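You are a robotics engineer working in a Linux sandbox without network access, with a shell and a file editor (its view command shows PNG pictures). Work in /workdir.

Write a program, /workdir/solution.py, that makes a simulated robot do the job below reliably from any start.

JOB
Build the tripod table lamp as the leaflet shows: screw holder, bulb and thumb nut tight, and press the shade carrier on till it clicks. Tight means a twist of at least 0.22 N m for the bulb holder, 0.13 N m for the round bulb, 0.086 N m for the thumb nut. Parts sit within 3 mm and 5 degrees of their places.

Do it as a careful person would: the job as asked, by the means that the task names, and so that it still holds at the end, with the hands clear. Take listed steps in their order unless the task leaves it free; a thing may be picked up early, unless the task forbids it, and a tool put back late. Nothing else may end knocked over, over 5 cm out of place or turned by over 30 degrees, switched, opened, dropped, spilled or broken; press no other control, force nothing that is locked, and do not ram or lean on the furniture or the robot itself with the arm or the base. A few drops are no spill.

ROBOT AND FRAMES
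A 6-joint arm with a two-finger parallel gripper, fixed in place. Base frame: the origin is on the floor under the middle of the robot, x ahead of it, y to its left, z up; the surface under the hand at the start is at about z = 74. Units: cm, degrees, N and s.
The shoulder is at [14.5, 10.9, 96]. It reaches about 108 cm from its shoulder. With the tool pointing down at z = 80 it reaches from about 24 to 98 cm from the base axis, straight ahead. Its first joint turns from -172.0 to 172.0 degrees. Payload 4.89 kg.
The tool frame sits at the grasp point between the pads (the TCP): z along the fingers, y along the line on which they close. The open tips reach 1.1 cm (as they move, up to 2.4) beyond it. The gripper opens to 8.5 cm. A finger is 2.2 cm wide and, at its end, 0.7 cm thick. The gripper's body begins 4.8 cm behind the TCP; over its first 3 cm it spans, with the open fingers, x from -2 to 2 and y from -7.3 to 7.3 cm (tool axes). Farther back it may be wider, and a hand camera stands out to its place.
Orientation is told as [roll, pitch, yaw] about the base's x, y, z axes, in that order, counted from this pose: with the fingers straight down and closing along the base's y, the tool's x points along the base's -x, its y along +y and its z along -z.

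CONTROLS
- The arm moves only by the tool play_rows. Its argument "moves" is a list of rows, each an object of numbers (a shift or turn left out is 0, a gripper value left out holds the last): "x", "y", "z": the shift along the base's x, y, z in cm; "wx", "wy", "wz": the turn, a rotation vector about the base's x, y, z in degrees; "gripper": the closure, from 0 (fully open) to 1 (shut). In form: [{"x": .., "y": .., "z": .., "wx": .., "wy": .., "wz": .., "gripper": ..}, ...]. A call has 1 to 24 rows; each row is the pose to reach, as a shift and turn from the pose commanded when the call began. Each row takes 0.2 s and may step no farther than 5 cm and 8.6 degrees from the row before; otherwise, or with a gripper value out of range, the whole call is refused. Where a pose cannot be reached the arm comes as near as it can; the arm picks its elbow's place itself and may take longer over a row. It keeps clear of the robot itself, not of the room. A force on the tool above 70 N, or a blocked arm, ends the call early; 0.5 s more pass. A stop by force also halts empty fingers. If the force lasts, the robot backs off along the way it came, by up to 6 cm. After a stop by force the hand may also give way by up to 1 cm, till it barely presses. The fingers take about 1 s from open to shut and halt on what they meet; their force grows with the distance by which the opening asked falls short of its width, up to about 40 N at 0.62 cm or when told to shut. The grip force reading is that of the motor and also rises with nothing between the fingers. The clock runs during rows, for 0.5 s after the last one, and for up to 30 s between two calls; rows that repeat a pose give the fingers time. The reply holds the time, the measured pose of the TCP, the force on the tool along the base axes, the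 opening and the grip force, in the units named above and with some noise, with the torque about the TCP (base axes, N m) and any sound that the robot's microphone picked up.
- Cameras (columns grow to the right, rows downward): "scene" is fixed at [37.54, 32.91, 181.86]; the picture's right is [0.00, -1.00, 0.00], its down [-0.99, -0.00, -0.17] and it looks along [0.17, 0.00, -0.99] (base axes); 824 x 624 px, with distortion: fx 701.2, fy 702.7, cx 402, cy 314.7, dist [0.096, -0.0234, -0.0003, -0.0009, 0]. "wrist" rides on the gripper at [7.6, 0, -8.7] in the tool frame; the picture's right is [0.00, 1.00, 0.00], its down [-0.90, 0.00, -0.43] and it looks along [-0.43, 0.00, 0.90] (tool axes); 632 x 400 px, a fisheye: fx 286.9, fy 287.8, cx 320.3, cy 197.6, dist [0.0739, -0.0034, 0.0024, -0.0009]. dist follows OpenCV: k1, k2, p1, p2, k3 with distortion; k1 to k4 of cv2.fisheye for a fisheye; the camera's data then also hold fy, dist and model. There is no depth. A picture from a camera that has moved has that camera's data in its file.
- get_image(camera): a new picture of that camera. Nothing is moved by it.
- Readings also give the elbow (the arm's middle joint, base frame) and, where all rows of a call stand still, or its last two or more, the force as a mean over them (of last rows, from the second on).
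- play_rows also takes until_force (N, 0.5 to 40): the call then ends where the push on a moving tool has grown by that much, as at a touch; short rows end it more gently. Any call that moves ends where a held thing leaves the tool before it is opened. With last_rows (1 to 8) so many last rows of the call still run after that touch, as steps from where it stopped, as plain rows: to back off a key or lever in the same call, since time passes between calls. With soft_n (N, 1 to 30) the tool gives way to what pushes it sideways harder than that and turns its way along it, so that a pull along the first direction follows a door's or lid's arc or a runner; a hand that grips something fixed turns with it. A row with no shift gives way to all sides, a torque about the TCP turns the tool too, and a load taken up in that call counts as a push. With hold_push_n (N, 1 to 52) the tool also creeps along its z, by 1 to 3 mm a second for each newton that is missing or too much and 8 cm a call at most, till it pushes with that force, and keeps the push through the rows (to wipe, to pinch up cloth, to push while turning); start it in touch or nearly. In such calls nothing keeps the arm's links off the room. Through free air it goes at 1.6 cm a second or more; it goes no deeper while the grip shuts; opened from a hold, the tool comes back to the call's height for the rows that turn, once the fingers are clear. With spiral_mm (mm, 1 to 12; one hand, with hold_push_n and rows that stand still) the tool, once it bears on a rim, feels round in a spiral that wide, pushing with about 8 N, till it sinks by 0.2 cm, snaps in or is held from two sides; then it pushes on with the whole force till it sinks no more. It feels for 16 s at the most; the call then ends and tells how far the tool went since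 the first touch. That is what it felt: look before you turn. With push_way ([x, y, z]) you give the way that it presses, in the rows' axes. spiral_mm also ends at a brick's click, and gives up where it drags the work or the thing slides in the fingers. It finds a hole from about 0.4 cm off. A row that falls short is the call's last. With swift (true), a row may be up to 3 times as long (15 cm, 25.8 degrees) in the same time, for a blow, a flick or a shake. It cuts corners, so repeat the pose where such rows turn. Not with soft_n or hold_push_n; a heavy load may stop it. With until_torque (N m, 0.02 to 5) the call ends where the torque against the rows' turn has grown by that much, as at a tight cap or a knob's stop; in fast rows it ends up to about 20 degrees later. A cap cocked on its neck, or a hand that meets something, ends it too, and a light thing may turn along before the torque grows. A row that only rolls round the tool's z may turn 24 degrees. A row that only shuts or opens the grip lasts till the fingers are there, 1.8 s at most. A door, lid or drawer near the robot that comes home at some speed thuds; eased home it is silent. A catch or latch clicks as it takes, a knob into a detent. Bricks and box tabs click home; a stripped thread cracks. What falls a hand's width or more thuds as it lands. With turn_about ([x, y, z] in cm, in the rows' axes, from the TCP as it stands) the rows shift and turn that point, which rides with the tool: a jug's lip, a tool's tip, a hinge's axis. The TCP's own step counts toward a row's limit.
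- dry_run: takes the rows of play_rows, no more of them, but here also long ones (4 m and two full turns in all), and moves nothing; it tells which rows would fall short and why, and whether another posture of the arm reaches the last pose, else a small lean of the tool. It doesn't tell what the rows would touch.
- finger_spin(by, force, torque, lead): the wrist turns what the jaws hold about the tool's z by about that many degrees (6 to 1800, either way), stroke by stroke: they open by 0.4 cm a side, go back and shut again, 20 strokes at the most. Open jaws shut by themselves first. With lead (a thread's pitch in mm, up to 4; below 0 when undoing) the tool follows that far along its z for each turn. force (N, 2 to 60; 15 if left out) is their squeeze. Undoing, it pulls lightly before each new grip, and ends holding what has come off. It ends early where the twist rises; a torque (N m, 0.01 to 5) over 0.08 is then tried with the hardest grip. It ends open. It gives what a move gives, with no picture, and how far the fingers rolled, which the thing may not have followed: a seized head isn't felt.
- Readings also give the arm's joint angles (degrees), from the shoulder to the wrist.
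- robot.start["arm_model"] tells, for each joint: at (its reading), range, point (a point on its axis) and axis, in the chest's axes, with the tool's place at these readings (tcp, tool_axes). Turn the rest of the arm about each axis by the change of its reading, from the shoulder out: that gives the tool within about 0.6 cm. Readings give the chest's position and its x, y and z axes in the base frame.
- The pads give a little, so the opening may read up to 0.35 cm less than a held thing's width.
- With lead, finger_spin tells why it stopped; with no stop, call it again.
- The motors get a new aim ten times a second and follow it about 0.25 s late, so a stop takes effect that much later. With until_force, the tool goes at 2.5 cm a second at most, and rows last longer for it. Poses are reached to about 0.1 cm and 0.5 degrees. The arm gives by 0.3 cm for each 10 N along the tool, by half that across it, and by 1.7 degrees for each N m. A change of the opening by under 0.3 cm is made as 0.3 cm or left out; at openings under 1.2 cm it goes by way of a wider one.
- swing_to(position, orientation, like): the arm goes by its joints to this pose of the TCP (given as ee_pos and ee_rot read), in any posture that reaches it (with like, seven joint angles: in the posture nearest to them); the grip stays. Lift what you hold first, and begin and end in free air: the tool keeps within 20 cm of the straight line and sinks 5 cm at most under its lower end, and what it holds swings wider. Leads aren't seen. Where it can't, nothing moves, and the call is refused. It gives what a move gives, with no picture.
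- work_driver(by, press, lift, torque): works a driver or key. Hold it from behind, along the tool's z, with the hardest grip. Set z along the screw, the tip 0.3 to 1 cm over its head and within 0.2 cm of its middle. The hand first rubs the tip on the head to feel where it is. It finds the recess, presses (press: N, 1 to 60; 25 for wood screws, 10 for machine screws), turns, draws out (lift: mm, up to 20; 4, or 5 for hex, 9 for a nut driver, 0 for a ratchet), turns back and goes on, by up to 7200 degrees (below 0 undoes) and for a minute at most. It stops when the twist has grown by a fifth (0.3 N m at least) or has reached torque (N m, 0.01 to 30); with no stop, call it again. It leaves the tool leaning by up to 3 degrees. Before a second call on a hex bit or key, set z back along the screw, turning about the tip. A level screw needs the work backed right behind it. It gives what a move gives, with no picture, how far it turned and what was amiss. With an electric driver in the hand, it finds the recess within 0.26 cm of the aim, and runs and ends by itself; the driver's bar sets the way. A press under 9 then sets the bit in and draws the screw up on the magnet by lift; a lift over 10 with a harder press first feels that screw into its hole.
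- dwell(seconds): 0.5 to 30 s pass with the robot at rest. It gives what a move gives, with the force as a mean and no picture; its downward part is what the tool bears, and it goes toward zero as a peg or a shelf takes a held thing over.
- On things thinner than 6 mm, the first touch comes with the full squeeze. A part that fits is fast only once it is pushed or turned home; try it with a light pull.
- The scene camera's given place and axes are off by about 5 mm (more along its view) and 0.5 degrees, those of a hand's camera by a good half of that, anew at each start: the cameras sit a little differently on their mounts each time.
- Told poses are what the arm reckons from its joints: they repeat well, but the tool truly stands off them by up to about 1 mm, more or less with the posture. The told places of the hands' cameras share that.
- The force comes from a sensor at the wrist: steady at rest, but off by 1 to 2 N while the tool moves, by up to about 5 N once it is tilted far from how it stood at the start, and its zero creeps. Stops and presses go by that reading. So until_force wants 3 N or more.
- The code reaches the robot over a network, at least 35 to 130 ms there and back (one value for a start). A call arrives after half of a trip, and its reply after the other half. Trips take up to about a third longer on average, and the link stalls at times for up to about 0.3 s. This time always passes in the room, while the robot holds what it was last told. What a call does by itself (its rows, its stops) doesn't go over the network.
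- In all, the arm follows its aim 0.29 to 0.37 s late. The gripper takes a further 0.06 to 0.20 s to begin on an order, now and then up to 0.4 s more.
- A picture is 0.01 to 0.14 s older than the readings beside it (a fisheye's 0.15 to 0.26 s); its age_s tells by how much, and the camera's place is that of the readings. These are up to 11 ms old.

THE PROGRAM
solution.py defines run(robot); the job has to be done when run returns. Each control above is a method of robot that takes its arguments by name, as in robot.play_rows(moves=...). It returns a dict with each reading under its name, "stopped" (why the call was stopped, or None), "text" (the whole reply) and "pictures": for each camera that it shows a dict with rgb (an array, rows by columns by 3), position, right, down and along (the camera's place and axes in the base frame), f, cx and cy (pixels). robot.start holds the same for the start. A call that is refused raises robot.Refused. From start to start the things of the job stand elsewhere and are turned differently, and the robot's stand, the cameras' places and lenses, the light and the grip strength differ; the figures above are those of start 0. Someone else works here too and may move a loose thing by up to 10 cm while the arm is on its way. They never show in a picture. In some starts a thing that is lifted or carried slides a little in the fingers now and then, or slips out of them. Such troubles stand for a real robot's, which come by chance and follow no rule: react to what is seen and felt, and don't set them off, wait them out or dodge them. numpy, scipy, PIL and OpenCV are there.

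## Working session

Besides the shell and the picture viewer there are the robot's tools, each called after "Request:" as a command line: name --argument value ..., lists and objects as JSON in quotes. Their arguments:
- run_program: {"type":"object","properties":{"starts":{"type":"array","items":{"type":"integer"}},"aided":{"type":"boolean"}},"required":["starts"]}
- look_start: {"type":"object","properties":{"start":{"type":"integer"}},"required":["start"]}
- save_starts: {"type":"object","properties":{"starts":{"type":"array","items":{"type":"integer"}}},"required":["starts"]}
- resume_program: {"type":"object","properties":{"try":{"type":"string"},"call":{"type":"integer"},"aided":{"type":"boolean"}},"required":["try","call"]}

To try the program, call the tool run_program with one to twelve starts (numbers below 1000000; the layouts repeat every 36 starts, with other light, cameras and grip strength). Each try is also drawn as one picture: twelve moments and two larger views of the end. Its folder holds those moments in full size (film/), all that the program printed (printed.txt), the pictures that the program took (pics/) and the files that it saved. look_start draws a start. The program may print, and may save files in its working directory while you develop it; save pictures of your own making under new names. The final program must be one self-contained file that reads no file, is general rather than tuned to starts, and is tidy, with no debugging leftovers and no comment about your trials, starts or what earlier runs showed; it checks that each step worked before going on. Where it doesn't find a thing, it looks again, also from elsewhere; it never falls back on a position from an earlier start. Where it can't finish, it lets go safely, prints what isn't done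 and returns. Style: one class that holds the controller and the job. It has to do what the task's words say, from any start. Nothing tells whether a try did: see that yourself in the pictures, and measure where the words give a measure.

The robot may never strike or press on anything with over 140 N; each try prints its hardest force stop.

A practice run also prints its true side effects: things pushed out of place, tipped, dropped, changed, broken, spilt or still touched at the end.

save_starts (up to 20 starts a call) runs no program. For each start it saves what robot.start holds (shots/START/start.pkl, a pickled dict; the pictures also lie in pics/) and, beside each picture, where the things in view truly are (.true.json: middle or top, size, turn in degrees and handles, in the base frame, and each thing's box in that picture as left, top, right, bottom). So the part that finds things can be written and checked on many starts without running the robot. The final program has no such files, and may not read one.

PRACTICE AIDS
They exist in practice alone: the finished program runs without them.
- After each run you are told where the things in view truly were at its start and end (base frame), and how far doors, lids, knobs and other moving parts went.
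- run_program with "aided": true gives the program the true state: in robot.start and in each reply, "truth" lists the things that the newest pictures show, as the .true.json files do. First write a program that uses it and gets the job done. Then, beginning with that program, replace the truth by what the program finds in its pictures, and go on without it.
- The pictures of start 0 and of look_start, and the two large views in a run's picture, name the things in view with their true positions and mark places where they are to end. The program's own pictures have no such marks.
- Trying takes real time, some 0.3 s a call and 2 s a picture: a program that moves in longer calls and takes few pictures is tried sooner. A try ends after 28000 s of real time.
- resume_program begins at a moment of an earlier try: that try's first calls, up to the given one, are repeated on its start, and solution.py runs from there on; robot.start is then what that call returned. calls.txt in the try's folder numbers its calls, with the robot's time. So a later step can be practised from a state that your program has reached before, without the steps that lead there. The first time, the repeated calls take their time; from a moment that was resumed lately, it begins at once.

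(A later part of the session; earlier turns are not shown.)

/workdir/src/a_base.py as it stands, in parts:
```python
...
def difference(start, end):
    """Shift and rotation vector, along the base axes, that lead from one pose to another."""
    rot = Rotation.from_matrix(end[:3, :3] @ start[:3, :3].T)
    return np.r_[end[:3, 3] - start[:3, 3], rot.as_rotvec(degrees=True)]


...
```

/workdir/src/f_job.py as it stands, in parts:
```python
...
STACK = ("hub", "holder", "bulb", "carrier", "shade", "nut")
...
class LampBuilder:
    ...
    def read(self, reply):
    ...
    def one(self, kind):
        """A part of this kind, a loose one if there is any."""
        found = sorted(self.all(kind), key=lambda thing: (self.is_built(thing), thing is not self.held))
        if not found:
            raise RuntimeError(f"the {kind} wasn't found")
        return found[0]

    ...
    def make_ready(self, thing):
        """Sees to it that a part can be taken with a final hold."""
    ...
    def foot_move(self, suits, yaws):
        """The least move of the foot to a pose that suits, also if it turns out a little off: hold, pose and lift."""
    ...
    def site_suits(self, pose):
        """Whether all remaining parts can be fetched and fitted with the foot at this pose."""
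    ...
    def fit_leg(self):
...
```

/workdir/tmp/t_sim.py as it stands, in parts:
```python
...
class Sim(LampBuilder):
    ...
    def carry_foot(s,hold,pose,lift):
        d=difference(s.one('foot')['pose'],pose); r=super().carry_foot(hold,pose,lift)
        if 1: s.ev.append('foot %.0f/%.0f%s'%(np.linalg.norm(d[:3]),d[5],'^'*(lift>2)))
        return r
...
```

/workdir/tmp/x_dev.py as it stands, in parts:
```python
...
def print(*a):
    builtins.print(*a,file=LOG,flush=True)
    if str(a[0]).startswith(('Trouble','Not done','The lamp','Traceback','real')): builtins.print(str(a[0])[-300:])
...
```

```bash
cd /workdir && sed -n 1,400p src/f_job.py
```

```text
# ---------------------------------------------------------------- the controller and the job

TABLE_LEVEL = 74.0
KIT = {"foot": 1, "shade": 1, "leg": 3, "hub": 1, "holder": 1, "stand": 1, "bulb": 1, "carrier": 1, "nut": 1}
STACK = ("hub", "holder", "bulb", "carrier", "shade", "nut")
ROW_KEYS = ("x", "y", "z", "wx", "wy", "wz")
AMPLE = 1.5


class LampBuilder:
    """Drives the arm and builds the lamp. A step that fails raises RuntimeError and is tried again."""

    def __init__(self, robot):
        self.robot = robot
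        self.arm = arm_layout(robot.start)
        self.level = TABLE_LEVEL
        self.mount, self.calibrated, self.colour = frame(), False, None
        self.field = self.table = None
        self.things, self.built = [], []
        self.held = self.hold = None
        self.surveys = 0
        self.read(robot.start)

    # ------------------------------------------------------------ moving

    def read(self, reply):
        self.reply = reply
        self.tool = frame(Rotation.from_euler("xyz", reply["ee_rot"], degrees=True).as_matrix() @ TOOL_DOWN, reply["ee_pos"])
        self.joints = np.delete(reply["joint angles"], 2)
        self.gap = reply["finger_gap"]
        if self.held and self.held["kind"] == "foot":
            self.shift_lamp(self.tool @ inverse(self.hold["pose"]))
        elif self.held:
            self.held["pose"] = self.tool @ inverse(self.hold["pose"])

    def check_hold(self):
        if self.held and self.gap < self.hold["gap"] - 0.25:
            kind, self.held = self.held["kind"], None
            raise RuntimeError(f"the {kind} slipped out of the fingers")

    def follow(self, poses, **options):
        """Plays tool poses in turn. Returns False if a touch that was asked for ended the move."""
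        for first in range(0, len(poses), 23):
            batch = poses[first:first + 23]
            rows = [dict(zip(ROW_KEYS, map(float, difference(self.tool, pose)))) for pose in batch]
            self.read(self.robot.play_rows(moves=rows + rows[-1:], **options))
            self.check_hold()
            if self.reply["stopped"] and options:
                return False
            miss = difference(self.tool, batch[-1])
            if self.reply["stopped"] or np.linalg.norm(miss[:3]) > 1.2 or np.linalg.norm(miss[3:]) > 4:
                raise RuntimeError(f"a move ended short ({self.reply['stopped'] or 'out of reach'})")
        return True

    def line(self, goal, step=2.0, **options):
        return self.follow(straight(self.tool, goal, step), **options)

    def settle(self, goal):
        """Goes to a near pose and corrects what is left over."""
        for _ in range(3):
            self.line(goal, 1.0)
            miss = difference(self.tool, goal)
            if np.linalg.norm(miss[:3]) < 0.04 and np.linalg.norm(miss[3:]) < 0.35:
                break

    def set_gap(self, gap):
        self.read(self.robot.play_rows(moves=[dict(gripper=float(np.clip(1 - gap / 8.5, 0, 1)))] * 2))

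    def pause(self):
        self.read(self.robot.dwell(seconds=0.5))
        self.check_hold()

    def go(self, goal):
        path = self.route(goal)
        if path is None:
            raise RuntimeError("no free way for the arm")
        self.follow(path)

    # ------------------------------------------------------------ planning

    def all(self, kind):
        return [thing for thing in self.things if thing["kind"] == kind]

    def one(self, kind):
        """A part of this kind, a loose one if there is any."""
        found = sorted(self.all(kind), key=lambda thing: (self.is_built(thing), thing is not self.held))
        if not found:
            raise RuntimeError(f"the {kind} wasn't found")
        return found[0]

    def is_built(self, thing):
        return any(thing is other for other in self.built)

    def others(self, *left_out):
        return [thing for thing in self.things if not any(thing is other for other in left_out)]

    def clearance(self, spheres, things):
        """Least distance of spheres from the room's obstacles and from these parts."""
        points, radii = spheres[:, :3], spheres[:, 3]
        least = 3.0
        if self.field is not None:
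            cells = (points - [*AREA[0], self.level]).T
            least = min(least, (ndimage.map_coordinates(self.field, cells, order=1, mode="nearest") - radii).min())
        for thing in things:
            least = min(least, (part_distance(thing, points, radii + least) - radii).min())
        return least

    def room_at(self, joints, gap, things, load=None, floor=0.1):
        """Clearance of the whole arm; below zero also if it comes nearer to the table than `floor`."""
        spheres = None if joints is None else robot_spheres(self.arm, joints, gap, load)
        if spheres is None or (spheres[:, 2] - spheres[:, 3]).min() < self.level + floor:
            return -np.inf
        return self.clearance(spheres, things)

    def room(self, stations, things):
        """Least clearance over tool poses, each with its opening."""
        joints = [arm_joints(self.arm, tool) for tool, _ in stations]
        least = -np.inf if any(q is None for q in joints) else np.inf
        for q, (_, gap) in zip(joints, stations):
            if least > 0:
                least = min(least, self.room_at(q, gap, things))
        return least

    def load(self):
        return placed_spheres(part(self.held["kind"], inverse(self.hold["pose"]))) if self.held else None

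    def waypoints(self, goal):
        """Poses by which a move may go: over and behind its two ends, and high over the table between them."""
        for end in (self.tool, goal):
            outward = heading(bearing(end[:3, 3] - self.arm["base"]))
            aside = np.cross(Z, outward)
            yield from (backed(end, 7), shifted(end, 5 * Z))
            for height, shift in itertools.product((12, 21.5, 28, 35, 42), (0 * Z, -9 * outward, -18 * outward, 7 * outward,
                                                                           10 * aside, -10 * aside)):
                if self.level + height > end[2, 3] - 6:
                    yield shifted(end, shift + Z * max(self.level + height - end[2, 3], 0))
        first, last = (bearing(end[:3, 3] - self.arm["base"]) for end in (self.tool, goal))
        for azimuth, radius, height in itertools.product(np.linspace(first, last, 3), (40, 52, 66), (34, 45)):
            yield self.lookout(azimuth, radius, 0, height)

    def route(self, goal):
        """Tool poses that lead to a goal over everything in the way, or None."""
        things, load = self.others(self.held), self.load()
        nodes = [self.joints] + [arm_joints(self.arm, pose) for pose in (goal, *self.waypoints(goal))]
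        if nodes[1] is None:
            return None
        nodes = np.array([q for q in nodes if q is not None])
        spots = np.array([arm_chain(self.arm, q)[0][:3, 3] for q in nodes])

        @remembered
        def room(q):
            return max(self.room_at(q, self.gap, things, load, -0.4), -3)

        def surcharge(a, b):
            """Nothing for ample room all the way, much for scant room; near a tight end less is asked."""
            charge = 0
            for q in joint_steps(nodes[a], nodes[b])[::-1]:
                ranges = np.linalg.norm(spots[:2] - arm_chain(self.arm, q)[0][:3, 3], axis=1)
                ends = np.array([room(nodes[0]), room(nodes[1])])
                if room(q) < min(0.5, *(ends - 0.2 + (0.04 + 0.15 * np.maximum(-ends, 0)) * ranges)):
                    return np.inf
                charge = max(charge, 100 * (min(AMPLE, *(ends + 0.12 * ranges)) - room(q)))
            return charge

        lengths = joint_distance(nodes, nodes[:, None]) + 12
        high = spots[:, 2] > self.level + (11 if self.held else 21)
        lengths[(cdist(spots[:, :2], spots[:, :2]) > 11) & ~np.outer(high, high)] = np.inf
        path = cheapest_path(lengths, surcharge)
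        if path is None:
            return None
        steps = [q for a, b in zip(path, path[1:]) for q in joint_steps(nodes[a], nodes[b])]
        return thinned(self.tool, [arm_chain(self.arm, q)[0] for q in steps[:-1]] + [goal])

    def pick_room(self, thing, hold, things):
        tool = thing["pose"] @ hold["pose"]
        room = self.room([(tool, hold["opening"]), (tool, hold["width"]), (backed(tool, 3), hold["opening"]),
                          (backed(tool, 6), hold["opening"]), (shifted(tool, 4 * Z), hold["width"])], things)
        for gap in (hold["opening"], hold["width"] + 0.7) if room > 0 else ():
            hand = hand_spheres(round(gap, 1))
            if (shape_distance(SHAPES[thing["kind"]], apply(hold["pose"], hand[:, :3])) - hand[:, 3]).min() < 0.05:
                return -np.inf
        return room

    def plan(self, thing, holds, goals=(), lift=0, things=None, least=0.15):
        """The best pair of a hold and one of the goals, as (hold, goal's index), or None."""
        things = [other for other in (self.things if things is None else things) if other is not thing]

        @remembered
        def strain(tool):
            joints = arm_joints(self.arm, tool)
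            return np.inf if joints is None else (joints[5] / 250) ** 2 + max(30 - joints[2], 0) / 30

        @remembered
        def pick_room(i):
            return AMPLE if thing is self.held else self.pick_room(thing, holds[i], things)

        @remembered
        def place_room(tool, width):
            return self.room([(tool, width + 0.8), (shifted(tool, lift * Z), width), (backed(tool, 3), width + 0.8),
                              (backed(tool, 7), width + 0.8)], things)

        options = []
        for i, hold in enumerate(holds):
            cost = hold["cost"] + strain(thing["pose"] @ hold["pose"])
            if cost < np.inf:
                options += [(cost + strain(goal @ hold["pose"]), i, j) for j, goal in enumerate(goals)] or [(cost, i, None)]
        best, choice = -np.inf, None
        for cost, i, j in sorted(options, key=lambda option: option[0]):
            if 2 * AMPLE - cost <= best:
                break
            room = min(AMPLE, pick_room(i))
            if room > least and room + AMPLE - cost > best:
                there = AMPLE if j is None else min(AMPLE, place_room(goals[j] @ holds[i]["pose"], holds[i]["width"]))
                if there > least and room + there - cost > best:
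                    best, choice = room + there - cost, (holds[i], j)
        return choice

    # ------------------------------------------------------------ looking

    def look(self):
        self.pause()
        view = make_view(self.robot.get_image(camera="wrist")["pictures"]["wrist"], self.tool, self.gap)
        aim(view, self.mount, 0.1 if self.calibrated else 0.8)
        if self.colour is not None:
            develop(view, self.colour)
        return view

    def lookout(self, azimuth, radius, roll, height=36):
        """A tool pose from which the camera overlooks the table."""
        return frame(leaning(azimuth, 6, roll), self.arm["base"] * [1, 1, 0] + heading(azimuth) * radius + Z * (self.level + height))

    def tour(self, poses):
        """Pictures from those of the poses that the arm can safely reach."""
        views = []
        for pose in poses:
            clear = self.room_at(arm_joints(self.arm, pose), self.gap, self.others(self.held), self.load()) > AMPLE
            path = self.route(pose) if clear else None
            if path:
                self.follow(path)
                if not self.held and self.gap < 8 and self.room_at(self.joints, 8.5, self.things) > AMPLE:
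                    self.set_gap(8.5)
                views.append(self.look())
                if self.held:
                    blot(views[-1], views[-1]["mask"], placed_spheres(self.held))
        return views

    def chart(self, views):
        heights, self.table = obstacle_heights(views, self.others(self.held), self.level, self.arm["base"])
        self.field = ndimage.distance_transform_edt(heights[..., None] <= np.arange(50)) - 0.6

    def survey(self):
        """Looks over the table from near the robot and from farther out, finds the parts and charts the rest."""
        shift = (0, 6, -5, 3)[self.surveys % 4]
        self.surveys += 1
        views = self.tour([self.lookout(azimuth - abs(shift), 46, 4 * shift) for azimuth in (70, 45, 20, -5)])
        if self.colour is None and views:
            self.colour = table_colour(views, self.level)
            for view in views:
                develop(view, self.colour)
            self.chart(views)
        views += self.tour([self.lookout(azimuth + shift, 62 + shift, 80 * (-1) ** i, 34 + 4 * bool(self.built))
                            for i, azimuth in enumerate(range(-10, 101, 12))])
        if len(views) < 3:
            raise RuntimeError("too few places to look from")
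        if not self.calibrated:
            self.find_camera(views)
            self.chart(views)
            views += self.calibrate(views)
        self.find_parts(views)
        self.chart(views)

    def find_camera(self, views):
        """A first correction of the camera's mount from how the foot shows; finds the tall parts with it."""
        results = []
        for foot in proposals("foot", colour_slices(views, self.level), self.level, 4):
            for view in views:
                aim(view, self.mount, 0.8)
            near = best_views(foot, views, 10)
            if len(near) > 2:
                face_sockets(foot, near)
                change = adjust([foot], near, *resting_slack(foot), (1.5, 1.2, 0.8, 0.5, 0.3, 0.2), (), MOUNT_SLACK)
                results.append((score([foot], near), change, foot))
        merit, change, foot = max(results, key=lambda result: result[0], default=(0, None, None))
        if merit < SEEN:
            raise RuntimeError("the foot wasn't found")
        self.mount = self.mount @ change
        for view in views:
            aim(view, self.mount, 0.4)
        self.things = [foot] + detect("shade", 1, views, colour_slices(views, self.level), self.level, [foot])

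    def calibrate(self, views):
        """Corrects the camera's mount from close views of the foot, and returns those."""
        foot = self.one("foot")
        spot, azimuth = foot["pose"][:3, 3] + 4 * Z, bearing(foot["pose"][:3, 3] - self.arm["base"])
        close = []
        for roll, tilt, side in ((-100, 15, 0), (-60, 30, -35), (0, 25, 0), (0, -8, 0), (60, 30, 35), (100, 15, 0), (155, 50, 0)):
            rot = leaning(azimuth + side, tilt, roll)
            poses = [frame(rot, spot - rot @ (CAMERA_PLACE + unit([-0.25, 0, 0.97]) * far)) for far in (22, 26, 30, 35)]
            close += self.tour([pose for pose in poses if self.room([(pose, self.gap)], self.things) > 2.5][:1])
        change = adjust([foot], close + best_views(foot, views, 6), *resting_slack(foot, level=0.06),
                        (0.6, 0.4, 0.3, 0.2, 0.15, 0.12), self.things, MOUNT_SLACK)
        shares = [agreement(foot, view, self.things) for view in close]
        if len(close) < 3 or any(share < SEEN and count > 30 for share, count in shares):
            raise RuntimeError("the foot isn't where it was seen")
        self.mount, self.calibrated = self.mount @ change, True
        for view in views + close:
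            aim(view, self.mount)
        return close

    def find_parts(self, views):
        """Checks the known parts against new views and searches for those that are missing."""
        loose = [thing for thing in self.others(self.held, *self.built) if thing["kind"] != "foot"]
        slices = functools.lru_cache(maxsize=None)(lambda: colour_slices(views, self.level))
        for foot in self.all("foot"):
            if not self.refit(foot, best_views(foot, views, 5)):
                found = detect("foot", 1, views, slices(), self.level, [])
                if not found:
                    raise RuntimeError("the foot wasn't found again")
                change = wrap(bearing(found[0]["pose"][:3, 0]) - bearing(foot["pose"][:3, 0]), 120)
                self.shift_lamp(frame(turn(Z, change) @ foot["pose"][:3, :3], found[0]["pose"][:3, 3]))
        gone = [thing for thing in loose if not self.rests(thing) or not self.refit(thing, best_views(thing, views, 5))]
        self.things = self.others(*gone)
        for kind, count in KIT.items():
            if len(self.all(kind)) < count:
                self.things += detect(kind, count - len(self.all(kind)), views, slices(), self.level, self.others(self.held))

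    def rests(self, thing):
        return (placed_spheres(thing)[:, 2].min() - self.level) < 1.0

    def shift_lamp(self, pose):
        """Gives the foot a new pose, and all that is built on it too."""
        foot = self.one("foot")
        change = pose @ inverse(foot["pose"])
        for thing in [foot] + self.built:
            thing["pose"] = change @ thing["pose"]

    def refit(self, thing, views, freedom=None):
        """Measures anew where a thing is, the foot with all that is on it; False if the views don't show it there."""
        group = [thing] + self.built * (thing["kind"] == "foot")
        before = [member["pose"] for member in group]
        about, slack = freedom or resting_slack(thing, 0.5, 0.08 * (thing["kind"] == "foot"))
        adjust(group, views, about, slack, (0.5, 0.35, 0.25, 0.15, 0.12), self.things)
        if score(group, views, self.things) > SEEN:
            return True
        for member, pose in zip(group, before):
            member["pose"] = pose
        return False

    def measure_hold(self, view):
        """Measures how the held part sits in the fingers, also if it has slid there."""
        thing, others = self.held, self.others(self.held)
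        pads = self.tool @ frame(pos=Z * (finger_reach(self.gap) - 0.8))
        lean, trials = 1.0 if thing["kind"] in ("leg", "bulb", "carrier") else 0.15, []
        for x, z, tilt in [(0, 0, 0), *itertools.product((0, -0.5, 0.5), (0, 0.5), (0, -8, 8))]:
            trial = part(thing["kind"], pads @ twist((x, 0, z, 0, tilt, 0)) @ inverse(pads) @ thing["pose"])
            slack = (0.4, 0.05, 0.3, 0.5, 6, 0.5) if trials else (0.1, 0.05, 0.04, lean / 2, lean, 0.4)
            adjust([trial], [view], pads, slack, (0.35, 0.25, 0.15, 0.12), others)
            trials.append((agreement(trial, view, others)[0] + 0.1 * (not trials), trial["pose"]))
            if trials[0][0] > 0.75:
                break
        merit, pose = max(trials, key=lambda trial: trial[0])
        if merit > SEEN:
            thing["pose"], self.hold["pose"] = pose, inverse(pose) @ self.tool

    # ------------------------------------------------------------ handling

    def approach(self, thing, hold):
        """Looks at a part from close by and brings the open fingers round it."""
        if abs(self.gap - hold["opening"]) > 0.3:
            self.set_gap(hold["opening"])
        self.go(backed(thing["pose"] @ hold["pose"], 6))
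        if not self.refit(thing, [self.look()]):
            raise RuntimeError(f"the {thing['kind']} isn't where it was")
        tool = thing["pose"] @ hold["pose"]
        self.line(backed(tool, 3))
        if not self.line(tool, 0.4, until_force=6):
            self.line(backed(tool, 6))
            raise RuntimeError(f"the fingers met something on the way to the {thing['kind']}")
        self.settle(tool)

    def grip(self, kind, width):
        """Shuts the fingers, gently on the bulb, and checks that the part is between them."""
        self.set_gap(width - 0.55 if kind == "bulb" else 0)
        if not -0.4 < self.gap - width < 0.3:
            self.let_go(width + 1.5)
            raise RuntimeError(f"the fingers missed the {kind}")

    def pick(self, thing, hold, lift=4.0):
        self.approach(thing, hold)
        self.grip(thing["kind"], hold["width"])
        offset = (inverse(self.tool) @ thing["pose"] @ hold["pose"])[:3, 3] * [1, 0, 1]
        self.held, self.hold = thing, dict(hold, pose=hold["pose"] @ frame(pos=-offset), gap=self.gap, rest=thing["pose"])
        self.line(shifted(self.tool, lift * Z), 1.0)

    def let_go(self, gap, back=6.0):
        self.held = None
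        self.set_gap(gap)
        self.line(backed(self.tool, back), 1.0)

    def set_down(self, goal):
```

```bash
cd /workdir && sed -n 400,760p src/f_job.py
```

```text
    def set_down(self, goal):
        """Puts the held part on the table."""
        thing = self.held
        self.go(shifted(goal @ self.hold["pose"], 4 * Z))
        self.measure_hold(self.look())
        tool = goal @ self.hold["pose"]
        self.line(shifted(tool, 0.8 * Z), 1.0)
        self.line(shifted(tool, -0.4 * Z), 0.15, until_force=4)
        self.let_go(self.hold["width"] + 1.2)
        thing["pose"] = goal
        if not self.refit(thing, [self.look()]):
            raise RuntimeError(f"the {thing['kind']} didn't stay where it was put")

    def spots(self, start, radius, things, reach=(40, 78)):
        """Places on the table with so much free room round them, nearest to `start` first."""
        cells = grid(1.0, self.level + 1)[::2, ::2][ndimage.distance_transform_edt(self.table)[::2, ::2] > radius]
        ranges = np.linalg.norm((cells - self.arm["base"])[:, :2], axis=1)
        cells = cells[(ranges > reach[0]) & (ranges < reach[1])].astype(float)
        for thing in things:
            cells = cells[distances_to(thing, cells) > radius + 0.5]
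        return cells[np.argsort(np.linalg.norm((cells - start)[:, :2], axis=1))] * [1, 1, 0] + Z * start[2]

    def next_goals(self, thing):
        """Where a part's final hold has to take it, as far as that is settled: a lying bulb goes into its stand."""
        if thing["kind"] == "bulb" and lies(thing):
            return [self.one("stand")["pose"] @ pose for pose in seat_poses("bulb", STAND_SEAT)], STAND_SEAT[3][0]
        return (), 0

    def relay(self, thing):
        """Moves a part to a place from where it can be taken with a final hold."""
        rest = self.hold["rest"] if thing is self.held else thing["pose"]
        others = self.others(thing)
        holds = [self.hold] if thing is self.held else [
            hold for hold in grasps(thing, False) if self.pick_room(thing, hold, others) > 0.15]
        middle, radius = centre(part(thing["kind"], rest)), max(part_box(thing["kind"])[1][:2 + lies(part("", rest))])
        spots = [middle, *self.spots(middle, radius + 2.5, others)[::2][:150]]
        options = sorted((np.linalg.norm(spot - middle) / 12 + abs(yaw) / 90, i, yaw)
                         for i, spot in enumerate(spots) for yaw in (0, 25, -25, 55, -55, 90, -90, 135, -135, 180))
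        for _, i, yaw in options if holds else ():
            moved_part = part(thing["kind"], frame(turn(Z, yaw), spots[i]) @ shifted(rest, -middle))
            if self.clearance(placed_spheres(moved_part), others) > 1.0 and self.plan(
                    moved_part, grasps(moved_part, True), *self.next_goals(moved_part), others, 0.9):
                choice = self.plan(thing, holds, [moved_part["pose"]], 4)
                if choice:
                    if thing is not self.held:
                        self.pick(thing, choice[0])
                    return self.set_down(moved_part["pose"])
        raise RuntimeError(f"the {thing['kind']} can't be reached")

    def make_ready(self, thing):
        """Sees to it that a part can be taken with a final hold."""
        if thing is self.held:
            return
        if not self.plan(thing, grasps(thing, True), *self.next_goals(thing)):
            self.relay(thing)
        if thing["kind"] == "bulb" and lies(thing):
            self.release(thing, self.insert(thing, STAND_SEAT))

    def seat_plan(self, thing, seat, things):
        """The hold and the pose on its base for a part among these things, or None."""
        foot, base = (next((t["pose"] for t in things if t["kind"] == kind), None) for kind in ("foot", seat[0]))
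        if base is None:
            raise RuntimeError(f"the {seat[0]} wasn't found")
        taken = [apply(inverse(self.one("foot")["pose"]), leg["pose"][:3, 3]) for leg in self.built]
        poses = seat_poses(thing["kind"], seat, bearing(foot[:3, 0]) - bearing(base[:3, 0]), taken)
        holds = [self.hold] if thing is self.held else grasps(thing, True)
        choice = self.plan(thing, holds, [base @ pose for pose in poses], seat[3][0], things)
        return choice and (choice[0], poses[choice[1]])

    def insert(self, thing, seat):
        """Takes a part and sets it into or onto its base; returns its place there. The fingers still hold it."""
        choice = self.seat_plan(thing, seat, self.things)
        if not choice:
            if thing is self.held:
                self.relay(thing)
            raise RuntimeError(f"there is no room to fit the {thing['kind']}")
        base, entry, (hold, pose) = self.one(seat[0]), seat[2], choice
        if thing is not self.held:
            self.pick(thing, hold)

        def over(lift):
            return shifted(base["pose"] @ pose @ self.hold["pose"], lift * Z)

        aside = unit(base["pose"][:3, :3] @ pose[:3, 3] * [1, 1, 0]) * 1.2 if thing["kind"] == "leg" else 0
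        self.go(shifted(over(seat[3][0]), aside))
        for lift in seat[3]:
            if lift < seat[3][0]:
                self.line(over(lift), 0.4, until_force=5)
            view = self.look()
            self.measure_base(base, view)
            self.measure_hold(view)
            self.settle(over(lift))
        rim = self.touch(shifted(over(0), 0.7 * X), entry) if entry < 0.5 else over(entry)[2, 3]
        home = rim - max(0.5 * entry, entry - 0.45)
        self.touch(over(0), entry)
        for _ in range(2):
            if self.tool[2, 3] > home:
                self.feel_round()
        if self.tool[2, 3] > home:
            self.line(shifted(self.tool, 3 * Z), 1.0)
            raise RuntimeError(f"the {thing['kind']} doesn't go on")
        return base["pose"] @ pose

    def touch(self, tool, entry):
        """Lowers the held part towards a tool pose, from more than `entry` above it, till it bears; returns the height."""
        start = shifted(tool, (entry + 0.6) * Z)
        if self.tool[2, 3] < start[2, 3] - 0.1:
            self.line(shifted(self.tool, Z * (start[2, 3] - self.tool[2, 3])), 0.5)
        self.settle(start)
        self.line(shifted(self.tool, -(entry + 1.3) * Z), 0.15, until_force=5)
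        return self.tool[2, 3]

    def feel_round(self):
        """Lets the held part feel for its hole in a spiral, then takes the push off it."""
        self.read(self.robot.play_rows(moves=[dict(z=0.0)] * 3, hold_push_n=8, spiral_mm=4, push_way=[0, 0, -1]))
        self.check_hold()
        self.line(shifted(self.tool, 0.2 * Z))

    def measure_base(self, base, view):
        """Measures where the part is that takes the next one."""
        if not self.refit(base if base["kind"] == "stand" else self.one("foot"), [view]):
            raise RuntimeError(f"the {base['kind']} isn't where it was")
        if base["kind"] == "carrier":
            self.refit(base, [view], (base["pose"], (0.03, 0.03, 0, 0.6, 0.6, 3)))
        if base["kind"] == "shade":
            self.refit(base, [view], (base["pose"] @ frame(pos=Z * BOSS_TOP), (0.15, 0.15, 0, 0.7, 0.7, 3)))

    def release(self, thing, place):
        """Opens the fingers, backs off and checks that the part has stayed in its place."""
        self.let_go(self.hold["width"] + (0.8 if thing["kind"] == "leg" else 1.5))
        thing["pose"] = place
        if thing["kind"] != "hub" and not self.refit(thing, [self.look()], (frame(pos=centre(thing)), (0.15, 0.15, 0.05, 1, 1, 2))):
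            raise RuntimeError(f"the {thing['kind']} didn't stay in place")
        thing["pose"] = place

    # ------------------------------------------------------------ the lamp's place

    def lamp_at(self, pose):
        """Copies of the foot and all that is built on it, with the foot at this pose."""
        foot = self.one("foot")
        return [part(thing["kind"], pose @ inverse(foot["pose"]) @ thing["pose"]) for thing in [foot] + self.built]

    def move_foot(self, suits, yaws):
        """Sees to it that the foot stands at a pose that `suits` accepts."""
        foot = self.one("foot")
        for _ in range(3):
            if suits(foot["pose"]):
                return
            self.carry_foot(*self.foot_move(suits, yaws))
        raise RuntimeError("the foot doesn't come to stand right")

    def foot_move(self, suits, yaws):
        """The least move of the foot to a pose that suits, also if it turns out a little off: hold, pose and lift."""
        foot = self.one("foot")
        start, loose = foot["pose"], self.others(foot, *self.built)
        options = []
        for spot in [start[:3, 3], *self.spots(start[:3, 3], 10.5, loose, (48, 80))]:
            way = spot - start[:3, 3]
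            sweep = np.vstack([placed_spheres(foot) + np.r_[step, 0] for step in np.linspace(0 * Z, way, 12)[1:]])
            lift = 1.3 if not way.any() or self.clearance(sweep[sweep[:, 2] < self.level + 2], loose) > 0 else 7.5
            if lift < 2 or self.clearance(sweep + [0, 0, 7, 0], loose) > 0.5:
                cost = np.linalg.norm(way) / 8 + 3 * (lift > 2)
                options += [(cost + abs(yaw) / 120, lift, frame(turn(Z, yaw) @ start[:3, :3], spot)) for yaw in yaws]
        for _, lift, pose in sorted(options, key=lambda option: option[0]):
            if all(suits(pose @ frame(turn(Z, off))) for off in (0, 6, -6)):
                holds = [hold for hold in grasps(foot, True) if self.in_reach(
                    straight(shifted(start @ hold["pose"], lift * Z), shifted(pose @ hold["pose"], lift * Z), 3))]
                choice = self.plan(foot, holds, [pose], lift, loose)
                if choice:
                    return choice[0], pose, lift
        raise RuntimeError("there is no good place for the lamp")

    def in_reach(self, poses):
        """Whether the arm can pass through these poses without a jump."""
        joints = [arm_joints(self.arm, pose) for pose in poses]
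        return all(q is not None for q in joints) and abs(np.diff(joints, axis=0)).max(initial=0) < 30

    def carry_foot(self, hold, pose, lift):
        """Lifts the foot by its rod, just clear of what is in the way, and sets it down at a pose."""
        foot = self.one("foot")
        try:
            self.pick(foot, hold, lift)
            self.line(shifted(pose @ self.hold["pose"], lift * Z), 1.5)
            self.line(pose @ self.hold["pose"], 0.5)
        finally:
            if self.held is foot:
                self.line(shifted(self.tool, Z * (pose[2, 3] - foot["pose"][2, 3])), 0.5)
                self.let_go(hold["opening"])
        self.shift_lamp(frame(turn(Z, bearing(foot["pose"][:3, 0])), [*foot["pose"][:2, 3], pose[2, 3]]))
        if not self.refit(foot, [self.look()]):
            raise RuntimeError("the foot isn't where it was put")

    def site_suits(self, pose):
        """Whether all remaining parts can be fetched and fitted with the foot at this pose."""
        spot = pose[:3, 3]
        if not 50 < np.linalg.norm((spot - self.arm["base"])[:2]) < 77:
            return False
        if self.clearance(np.array([[*(spot + Z * height), 10.5] for height in (20, 27, 34)]), []) < AMPLE:
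            return False
        things, stages = self.others(self.one("foot"), *self.built) + self.lamp_at(pose), []
        for thing in map(self.one, STACK):
            if not self.is_built(thing):
                seat = SEATS[thing["kind"]]
                stages.append((thing, seat, things))
                base = next(other["pose"] for other in things if other["kind"] == seat[0])
                fitted = part(thing["kind"], base @ seat_poses(thing["kind"], seat)[0] @ frame(pos=-seat[4] * Z))
                things = [fitted if other is thing else other for other in things]
        return all(self.seat_plan(*stage) for stage in reversed(stages))

    # ------------------------------------------------------------ the steps

    def fit_leg(self):
        legs = [leg for leg in self.all("leg") if not self.is_built(leg)]
        if not legs:
            raise RuntimeError("a leg wasn't found")
        leg = max(legs, key=lambda leg: (leg is self.held, bool(self.plan(leg, grasps(leg, True)))))
        self.make_ready(leg)
        if leg is not self.held:
            loose = self.others(self.one("foot"), *self.built)
            self.move_foot(lambda pose: self.seat_plan(leg, SEATS["leg"], loose + self.lamp_at(pose)),
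                           [0, *(sign * yaw for yaw in range(20, 180, 20) for sign in (1, -1))])
        self.release(leg, self.insert(leg, SEATS["leg"]))
        self.built.append(leg)

    def choose_site(self):
        for kind in STACK:
            self.make_ready(self.one(kind))
        self.move_foot(self.site_suits, [0])

    def fit(self, kind):
        thing = self.one(kind)
        if not self.is_built(thing):
            self.make_ready(thing)
            place = self.insert(thing, SEATS[kind])
            if kind in THREADS:
                self.centre_on(thing, place)
            else:
                self.release(thing, place)
            self.built.append(thing)
        elif kind in THREADS:
            choice = self.plan(thing, grasps(thing, True))
            if not choice:
                raise RuntimeError(f"there is no room to turn the {kind}")
            self.approach(thing, choice[0])
        if kind in THREADS:
            self.screw(thing)
        elif kind == "carrier":
            self.press(thing)

    def centre_on(self, thing, place):
        """Loosens the grip on a part that has just been set on, and puts the tool on that part's axis."""
        width, low = ROUND_GRIPS[thing["kind"]]
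        tool = frame(leaning(bearing(-self.tool[:3, 0]), 0), thing["pose"][:3, 3] + Z * (low + finger_reach(width)))
        self.held, thing["pose"] = None, place
        self.set_gap(width + 1.0)
        self.settle(tool)

    def screw(self, thing):
        """Spins a part down its thread, then tightens it to its twist."""
        kind = thing["kind"]
        (pitch, tight), (base, height, *_, travel) = THREADS[kind], SEATS[kind]
        try:
            for _ in range(5):
                self.read(self.robot.finger_spin(by=1800, lead=pitch, torque=0.07, force=15))
                thing["turned"] = thing.get("turned", 0) + self.reply.get("fingers rolled", 0)
                if self.reply["stopped"]:
                    break
            if "twist" not in (self.reply["stopped"] or ""):
                raise RuntimeError(f"the {kind} doesn't screw on ({self.reply['stopped']})")
            if thing["turned"] / 360 * pitch / 10 < 0.7 * travel:
                raise RuntimeError(f"the {kind} jams before it is home")
            thing["pose"] = self.one(base)["pose"] @ frame(pos=Z * (height - travel))
            self.tighten(kind, tight)
        finally:
            self.let_go(ROUND_GRIPS[kind][0] + 1.5)

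    def twist_felt(self, readings):
        twists = []
        for _ in range(readings):
            self.pause()
            twists.append(self.reply["ft_torque"][2])
        return np.mean(twists)

    def tighten(self, kind, tight):
        """Turns a part in small steps till it bears its twist. The nut is pushed down so that the carrier stays still."""
        width, push = ROUND_GRIPS[kind][0], 0.45 * (kind == "nut")
        axis = frame(leaning(bearing(-self.tool[:3, 0]) + self.joints[5] + 40, 0), self.tool[:3, 3])
        for _ in range(3):
            self.set_gap(width + 1.0)
            self.settle(axis)
            self.grip(kind, width)
            self.line(shifted(self.tool, -push * Z))
            idle = self.twist_felt(5)
            for _ in range(40):
                felt = self.reply["ft_torque"][2] - idle
                if felt > 0.85 * tight and self.twist_felt(4) - idle > tight:
                    return
                self.line(self.tool @ frame(turn(Z, 2 if felt > 0.5 * tight else 4)))
        raise RuntimeError(f"the {kind} doesn't get tight")

    def press(self, carrier):
        """Presses on the carrier's saddle with both finger tips till it clicks."""
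        self.set_gap(1.0)
        holds = [grasp(leaning(azimuth, 0), Z * (SADDLE_TOP + 0.3), 1.0) for azimuth in (0, 90, 180, 270)]
        choice = self.plan(carrier, holds)
        if not choice:
            raise RuntimeError("there is no room to press the carrier")
        tool = frame(turn(Z, bearing(carrier["pose"][:3, 0])), apply(carrier["pose"], Z * SADDLE_TOP)) @ shifted(choice[0]["pose"], -Z * SADDLE_TOP)
        self.go(backed(tool, 5))
        self.line(tool, 0.5, until_force=5)
        idle, clicked = self.reply["wrist_force"][2], False
        while not clicked and self.reply["wrist_force"][2] - idle < 40 and self.tool[2, 3] > tool[2, 3] - 2.5:
            self.line(shifted(self.tool, -0.2 * Z))
            clicked = "snap" in str(self.reply.get("heard"))
        self.line(backed(tool, 5), 1.0)
        if not clicked:
            raise RuntimeError("the carrier doesn't click on")
        height = SEATS["carrier"][1] - SEATS["carrier"][4]
        carrier["pose"] = frame(carrier["pose"][:3, :3], apply(self.one("holder")["pose"], height * Z))

    def attempt(self, step):
        """Runs a step; after a failure it looks over the table again and tries anew."""
        for tries in range(5):
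            try:
                if tries and step != self.survey:
                    self.survey()
                step()
                return True
            except (RuntimeError, self.robot.Refused) as trouble:
                print(f"Trouble: {trouble}.")
        return False

    def withdraw(self):
        """Puts down what the hand holds and lifts it clear of the table."""
        if self.held:
            self.set_down(self.hold["rest"])
        self.go(self.lookout(bearing(self.tool[:3, 3] - self.arm["base"]), 48, 0, 38))

    def build(self):
        steps = [("finding the parts", self.survey), *((f"leg {n}", self.fit_leg) for n in (1, 2, 3)),
                 ("placing the foot", self.choose_site), *((kind, functools.partial(self.fit, kind)) for kind in STACK)]
        while steps and self.attempt(steps[0][1]):
            steps.pop(0)
        try:
            self.withdraw()
        except (RuntimeError, self.robot.Refused) as trouble:
            print(f"Trouble: {trouble}.")
        print("Not done: " + ", ".join(name for name, _ in steps) + "." if steps else "The lamp is built.")


def run(robot):
    LampBuilder(robot).build()
```

```bash
cd /workdir && cat tmp/x_dev.py; echo ------; cat tmp/t_sim.py; echo ------; cat tmp/lg.sh; cat tmp/x5.py; cat tmp/x4.py
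```

```text
import pickle, time, traceback, resource
import builtins
LOG=open('log.txt','w')
def print(*a):
    builtins.print(*a,file=LOG,flush=True)
    if str(a[0]).startswith(('Trouble','Not done','The lamp','Traceback','real')): builtins.print(str(a[0])[-300:])
np.set_printoptions(precision=2,suppress=True,linewidth=170)
NAMES={'lamp foot':'foot','lamp leg':'leg','lamp hub':'hub','drum shade':'shade','bulb holder':'holder','round bulb':'bulb','shade carrier':'carrier','thumb nut':'nut','bulb stand':'stand'}
MID={'foot':8.1,'leg':0,'hub':1,'holder':1.78,'stand':1,'bulb':3.35,'carrier':5.98,'shade':5.29,'nut':1.2}
class Spy:
    def __init__(s,robot,dev): s.r=robot; s.dev=dev; s.start=robot.start; s.Refused=robot.Refused; s.n=0
    def __getattr__(s,k):
        f=getattr(s.r,k)
        def g(**kw):
            s.n+=1; r=f(**kw)
            if k=='get_image': s.dev.pic=r['pictures']['wrist']; s.dev.truth=r.get('truth') or []
            odd={a:(b[:60] if isinstance(b,str) and 'as much as was asked' in b else b) for a,b in r.items() if not a.startswith('stopped in') and a not in('text','t','ee_pos','ee_rot','wrist_force','ft_torque','finger_gap','grip_force','joint angles','elbow',"joints allow a turn about the tool's z of",'chest position','chest axes','pictures','truth','mean force') and b}
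            if odd and not (list(odd)==['stopped'] and 'until_force' in kw and 'left' not in odd['stopped']): print(f'      [{s.n}] {k} {odd} gap {r.get("finger_gap")}')
            return r
        return g
class Dev(LampBuilder):
    def __init__(s,robot):
        s.truth=[]; s.shots=[]; s.depth=0; s.t0=time.time(); super().__init__(Spy(robot,s))
    def err(s,t):
        c=[u for u in s.truth if NAMES.get(u['name'])==t['kind']]
        if not c: return ''
        p=apply(t['pose'],[0,0,MID[t['kind']]]); u=min(c,key=lambda u:np.linalg.norm(p-u['centre']))
        return f"err {p-u['centre']} tilt {angle(t['pose'][:3,2],Z):.1f}/{u['tilt']}"
    def log(s,*a): print('  '*s.depth+f'[{s.robot.n} {s.reply["t"]:.0f}s]',*a)
    def state(s):
        idx=lambda t:[i for i,u in enumerate(s.things) if u is t][0]
        return dict(things=[dict(t) for t in s.things],built=[idx(t) for t in s.built],held=idx(s.held) if s.held else None,hold=dict(s.hold) if s.hold else None,mount=s.mount,colour=s.colour,calibrated=s.calibrated,level=s.level)
    def look(s):
        v=super().look(); p=dict(s.pic); p.update(tool=s.tool,gap=s.gap,truth=s.truth,name=str(len(s.shots)),call=s.robot.n,state=s.state()); s.shots.append(p); v['name']=p['name']; return v
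    def chart(s,views):
        super().chart(views); s.charted=(s.field.astype(np.float16),s.table)
    def refit(s,t,views,freedom=None):
        old=t['pose']; ok=super().refit(t,views,freedom); g=[t]+s.built*(t['kind']=='foot')
        s.log('refit',t['kind'],[v['name'] for v in views],'OK' if ok else 'NO','%.2f'%score(g,views,s.things),'moved',difference(old,t['pose']),s.err(t)); return ok
    def measure_hold(s,view):
        old=s.hold['pose']; a=agreement(s.held,view,s.others(s.held)); super().measure_hold(view)
        s.log('hold',s.held['kind'],view['name'],'%.2f -> %.2f (%d)'%(a[0],*agreement(s.held,view,s.others(s.held))),'in tool',difference(inverse(old),inverse(s.hold['pose'])),s.err(s.held))
    bias=0
    def touch(s,tool,entry):
        s.aimed=tool; h=super().touch(shifted(tool,s.bias*heading(s.robot.n*77)),entry); s.log('touch h %.2f of %.2f'%(h-tool[2,3],entry),'F',s.reply['wrist_force']); return h
    def feel_round(s):
        super().feel_round(); s.log('spiral',difference(s.aimed,s.tool),'F',s.reply['wrist_force'])
    def twist_felt(s,n):
        m=super().twist_felt(n); s.log('twist %.3f q6 %.0f'%(m,s.joints[5]),'F',s.reply['wrist_force']); return m
    def attempt(s,step):
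        if s.skip: s.skip-=1; return True
        s.stepno+=1
        pickle.dump(dict(s.state(),charted=getattr(s,'charted',None),stepno=s.stepno-1),open('ck_%d.pkl'%s.robot.n,'wb')); return super().attempt(step)
    skip=stepno=0
    def restore(s,f):
        S=pickle.load(open(f,'rb')); s.things=S['things']; s.built=[s.things[i] for i in S['built']]; s.held=None if S['held'] is None else s.things[S['held']]
        for k in ('hold','mount','colour','calibrated','level','charted'): setattr(s,k,S[k])
        s.field,s.table=S['charted'][0].astype(float),S['charted'][1]; s.skip=s.stepno=S['stepno']; s.surveys=1
    def centre_on(s,t,place):
        a=s.tool; super().centre_on(t,place); s.log('centre',difference(a,s.tool))
    def pick(s,t,hold,lift=4.0):
        s.log('pick',t['kind'],t['pose'][:3,3].round(),'cost %.2f'%hold['cost'],'q',arm_joints(s.arm,t['pose']@hold['pose']).round()); super().pick(t,hold,lift); s.log('held gap',s.gap,'F',s.reply['wrist_force'])
    def report(s):
        for t in s.things: print('    ',t['kind'],centre(t),s.err(t))
        print('     mount',difference(frame(),s.mount))
    def save(s):
        pickle.dump(s.shots,open('shots.pkl','wb')); pickle.dump(dict(s.state(),charted=getattr(s,'charted',None),arm=s.arm,tool=s.tool,joints=s.joints,gap=s.gap),open('state.pkl','wb'))
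def traced(name):
    def f(s,*a,**k):
        s.log(name,*[x['kind'] if isinstance(x,dict) and 'kind' in x else x for x in a if isinstance(x,(str,float)) or isinstance(x,dict) and 'kind' in x]); s.depth+=1
        try:
            r=getattr(LampBuilder,name)(s,*a,**k)
            if name=='survey': s.report()
            return r
        finally: s.depth-=1
    setattr(Dev,name,f)
for n in 'survey calibrate relay fit_leg choose_site fit screw tighten press carry_foot set_down withdraw insert'.split(): traced(n)
def run(robot):
    d=Dev(robot)
    try: MAIN(d)
    except Exception: print(traceback.format_exc())
    finally: d.save(); print('real %.0f s cpu %.0f s mem %d MB'%(time.time()-d.t0,time.process_time(),resource.getrusage(0).ru_maxrss/1024))
def MAIN(d): d.build()
------
# offline kinematic mock: runs the planner through the whole job
exec(open('tmp/lib.py').read())
for f in ('e_grasps','f_job'): exec(compile(open(f'src/{f}.py').read(),f'src/{f}.py','exec'))
import traceback
np.set_printoptions(precision=1,suppress=True,linewidth=170)
V=os.environ.get('V')
class Sim(LampBuilder):
    def __init__(s,i):
        S=pickle.load(open(f'tmp/st/{i}.pkl','rb')); s.S=S
        class R: Refused=ValueError; start=None
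        s.robot=R
        s.arm=S['arm']; s.level=74.; s.things=S['things']; s.built=[]; s.held=s.hold=None; s.field=S['field'].astype(float); s.table=S['table']
        s.tool=S['tool']; s.joints=S['joints']; s.gap=8.5; s.ev=[]; s.rows=0; s.least=(9,''); s.stage=''; s.reply={'wrist_force':[0,0,0],'heard':'snap'}; s.barred=[]
    def follow(s,poses,**o):
        for p in poses:
            q=arm_joints(s.arm,p)
            if q is None: raise RuntimeError(f'MOCK unreachable {p[:3,3]} from q {s.joints}')
            if abs(q-s.joints).max()>45: raise RuntimeError(f'MOCK joint jump {s.joints} {q}')
            if robot_spheres(s.arm,q,s.gap) is None: s.ev.append('!self')
            s.joints=q; s.tool=p; s.rows+=1
            if s.held and s.held['kind']=='foot': s.shift_lamp(s.tool@inverse(s.hold['pose']))
            elif s.held: s.held['pose']=s.tool@inverse(s.hold['pose'])
        return True
    def set_gap(s,g):
        s.gap=max(g,s.want) if g<s.gap else g
    want=0
    def pick(s,t,hold,lift=4.0):
        if V: print('  pick',t['kind'],centre(t),'tilt %.0f'%angle((t['pose']@hold['pose'])[:3,2],-Z),'room %.2f'%s.pick_room(t,hold,s.others(t)),arm_joints(s.arm,t['pose']@hold['pose']))
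        s.want=hold['width']; s.gap=hold['opening']; super().pick(t,hold,lift); s.want=0
    def pause(s): pass
    def look(s): return None
    def refit(s,*a): return True
    def measure_hold(s,v): pass
    def measure_base(s,b,v): pass
    def touch(s,tool,entry):
        s.line(shifted(tool,Z*entry*(entry<.5 and not s.flip))); s.flip=not s.flip if entry<.5 else False; return s.tool[2,3]
    flip=False
    def survey(s): pass
    def screw(s,t):
        t['pose']=shifted(t['pose'],-SEATS[t['kind']][4]*Z); s.let_go(ROUND_GRIPS[t['kind']][0]+1.5)
    def relay(s,t):
        a=centre(t); super().relay(t); s.ev.append('relay %s %.0f'%(t['kind'],np.linalg.norm(centre(t)-a)))
    def carry_foot(s,hold,pose,lift):
        d=difference(s.one('foot')['pose'],pose); r=super().carry_foot(hold,pose,lift)
        if 1: s.ev.append('foot %.0f/%.0f%s'%(np.linalg.norm(d[:3]),d[5],'^'*(lift>2)))
        return r
    def attempt(s,step):
        t0=time.time()
        try: step(); return True
        except RuntimeError as e:
            s.ev.append(f'** {e}')
            if V: traceback.print_exc()
            return False
        finally:
            if time.time()-t0>12: s.ev.append('(%.0fs)'%(time.time()-t0))
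def picture(s):
    h=s.S['heights']; k=6
    im=np.where(np.isinf(h),40,np.where(h>0,200-5*np.minimum(h,28),np.where(s.table,245,215))).astype(np.uint8); im=cv2.cvtColor(cv2.resize(im[::-1,::-1].copy(),None,fx=k,fy=k,interpolation=cv2.INTER_NEAREST),cv2.COLOR_GRAY2BGR)
    px=lambda p:(int((AREA[1][1]-.5-p[1])*k),int((AREA[1][0]-.5-p[0])*k))
    for r in (40,60,80,92): cv2.circle(im,px(s.arm['base']),r*k,(200,160,160),1)
    for t in s.things:
        col={'bulb':(0,0,255),'stand':(255,0,0),'carrier':(0,160,200),'leg':(30,70,130),'nut':(255,0,255),'holder':(0,160,0)}.get(t['kind'],(90,130,170))
        for p in placed_spheres(t): cv2.circle(im,px(p),int(p[3]*k*.7),col,-1)
    return im[:int(118*k),int(18*k):int(140*k)]
if __name__=='__main__':
  ims=[]
  for i in map(int,sys.argv[1:]):
    s=Sim(i); t0=time.time(); ims.append(picture(s))
    import io,contextlib
    if V: s.build()
    else:
        with contextlib.redirect_stdout(io.StringIO()) as o: s.build()
    print(i,'OK' if len(s.built)==9 else f'FAIL {len(s.built)}','%.0fs'%(time.time()-t0),s.rows,'rows','; '.join(s.ev),flush=True); ims.append(picture(s))
  if os.environ.get('P'): mont(ims,'tmp/m.png',min(4,len(ims)))
------
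#!/bin/bash
# condensed log: drops survey details
python3 - "$1" "$2" <<'P'
import sys,re
L=open(f'/workdir/runs/{sys.argv[1]}_start{sys.argv[2]}/log.txt').read().split('\n'); ins=False; n=0
for l in L:
    if re.match(r'\[\d+ \d+s\] survey',l): ins=True; print(l); continue
    if ins and l.startswith(' '):
        if ' NO ' in l: print(l[:60])
        continue
    ins=False
    l=re.sub(r' +',' ',l).replace('[ ','[').replace(' ]',']').replace("'",'').replace('the twist at the wrist rose to the torque asked for','TWIST')
    l=re.sub(r'(?<![0-9])0\.','.',l); n=n+1 if 'probe' in l else 0
    if n<=4: print(l[:170])
P
def MAIN(d): d.bias=.25; d.build()cat: tmp/x4.py: No such file or directory
```

```bash
cd /workdir && export OMP_NUM_THREADS=1 OPENBLAS_NUM_THREADS=1; V=1 timeout 100 python3 tmp/t_sim.py 1 2>&1 | tail -32; V=1 timeout 100 python3 tmp/t_sim.py 7 2>&1 | tail -20
```

```text
Traceback (most recent call last):
  File "/workdir/tmp/t_sim.py", line 49, in attempt
    try: step(); return True
         ~~~~^^
  File "src/f_job.py", line 627, in choose_site
    self.move_foot(self.site_suits, [0])
    ~~~~~~~~~~~~~~^^^^^^^^^^^^^^^^^^^^^^
  File "src/f_job.py", line 548, in move_foot
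    self.carry_foot(*self.foot_move(suits, yaws))
                     ~~~~~~~~~~~~~~^^^^^^^^^^^^^
  File "src/f_job.py", line 570, in foot_move
    raise RuntimeError("there is no good place for the lamp")
RuntimeError: there is no good place for the lamp
  pick leg [51.9 62.9 74.7] tilt 34 room 3.00 [ 39.5  49.9  93.6 174.1  74.4 155.6]
  pick leg [67.1 55.3 74.7] tilt 30 room 3.00 [ 28.5  54.2  80.  159.4  73.2 148.6]
  pick foot [40.2 73.2 82.1] tilt 0 room 0.35 [ 55.4  48.   55.5 103.5  90.  -54.5]
  pick leg [57.  57.5 74.7] tilt 30 room 1.59 [ 41.5  66.9  38.2  77.2 101.7 -21. ]
  pick bulb [24.6 36.9 75.4] tilt 28 room 3.00 [ 23.4  17.1 146.1 158.5  62.4  80. ]
  pick nut [34.9 87.1 75.2] tilt 24 room 0.52 [ 61.1  62.3  59.  144.1  82.4 -17.4]
  pick foot [40.2 73.2 82.1] tilt 0 room 0.35 [ 55.4  48.   55.5 103.5  90.    5.5]
Not done: placing the foot, hub, holder, bulb, carrier, shade, nut.
1 FAIL 3 15s 594 rows foot 0/-120; relay nut 16; foot 28/0; ** there is no good place for the lamp; (13s)
    try: step(); return True
         ~~~~^^
  File "src/f_job.py", line 627, in choose_site
    self.move_foot(self.site_suits, [0])
    ~~~~~~~~~~~~~~^^^^^^^^^^^^^^^^^^^^^^
  File "src/f_job.py", line 548, in move_foot
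    self.carry_foot(*self.foot_move(suits, yaws))
                     ~~~~~~~~~~~~~~^^^^^^^^^^^^^
  File "src/f_job.py", line 570, in foot_move
    raise RuntimeError("there is no good place for the lamp")
RuntimeError: there is no good place for the lamp
  pick leg [81.8  9.8 74.7] tilt 34 room 1.64 [ -7.8  48.7  96.1 174.7  72.8 152.8]
  pick leg [81.5 17.3 74.7] tilt 30 room 3.00 [ -0.2  49.5  91.3 168.7  78.3 159. ]
  pick foot [71.5 39.  82.1] tilt 0 room 0.35 [ 20.7  41.3  67.6 108.9  90.  -58. ]
  pick leg [83.  -0.8 74.7] tilt 30 room 2.43 [ -5.8  64.9  43.   83.3 107.8 -33.8]
  pick bulb [46.4 19.9 75.5] tilt 28 room 3.00 [  0.2  27.2 115.7 117.9  77.1  25.6]
  pick carrier [57.5 62.8 75.8] tilt 19 room 3.00 [ 37.9  64.6  41.7  89.3  82.3 -45.5]
  pick foot [71.5 39.  82.1] tilt 0 room 0.35 [ 20.7  41.3  67.6 108.9  90.    2. ]
Not done: placing the foot, hub, holder, bulb, carrier, shade, nut.
7 FAIL 3 10s 636 rows foot 0/-120; relay carrier 0; foot 28/-0; ** there is no good place for the lamp
```

```bash
cd /workdir && export OMP_NUM_THREADS=1 OPENBLAS_NUM_THREADS=1; cat > tmp/dbg1.py <<'E'
import sys; sys.argv=['x']
exec(open('tmp/t_sim.py').read().split("if __name__")[0])
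s=Sim(7)
for _ in range(3): s.fit_leg()
for k in STACK: s.make_ready(s.one(k))
foot=s.one('foot'); print(foot['pose'][:3,3], s.site_suits(foot['pose']))
h,pose,lift=s.foot_move(s.site_suits,[0]); print(pose[:3,3],lift,s.site_suits(pose))
s.carry_foot(h,pose,lift); print(difference(pose,foot['pose']), s.site_suits(foot['pose']), s.site_suits(pose))
for t in s.things: print(t['kind'],t['pose'][:3,3])
E
python3 tmp/dbg1.py
```

```text
[71.5 39.  74. ] False
[44. 44. 74.] 1.3 True
[-0.   0.   0.   0.   0.  -3.3] False False
foot [44. 44. 74.]
shade [80.  58.5 74. ]
leg [42.5 44.2 81.6]
leg [44.  43.1 81.6]
leg [45.5 44.7 81.6]
hub [53.8 30.  74. ]
holder [72.2 24.9 74. ]
stand [66.   0.4 74. ]
bulb [66.   0.4 74.4]
carrier [54.5 57.7 76.9]
nut [66.5 56.6 74. ]
```

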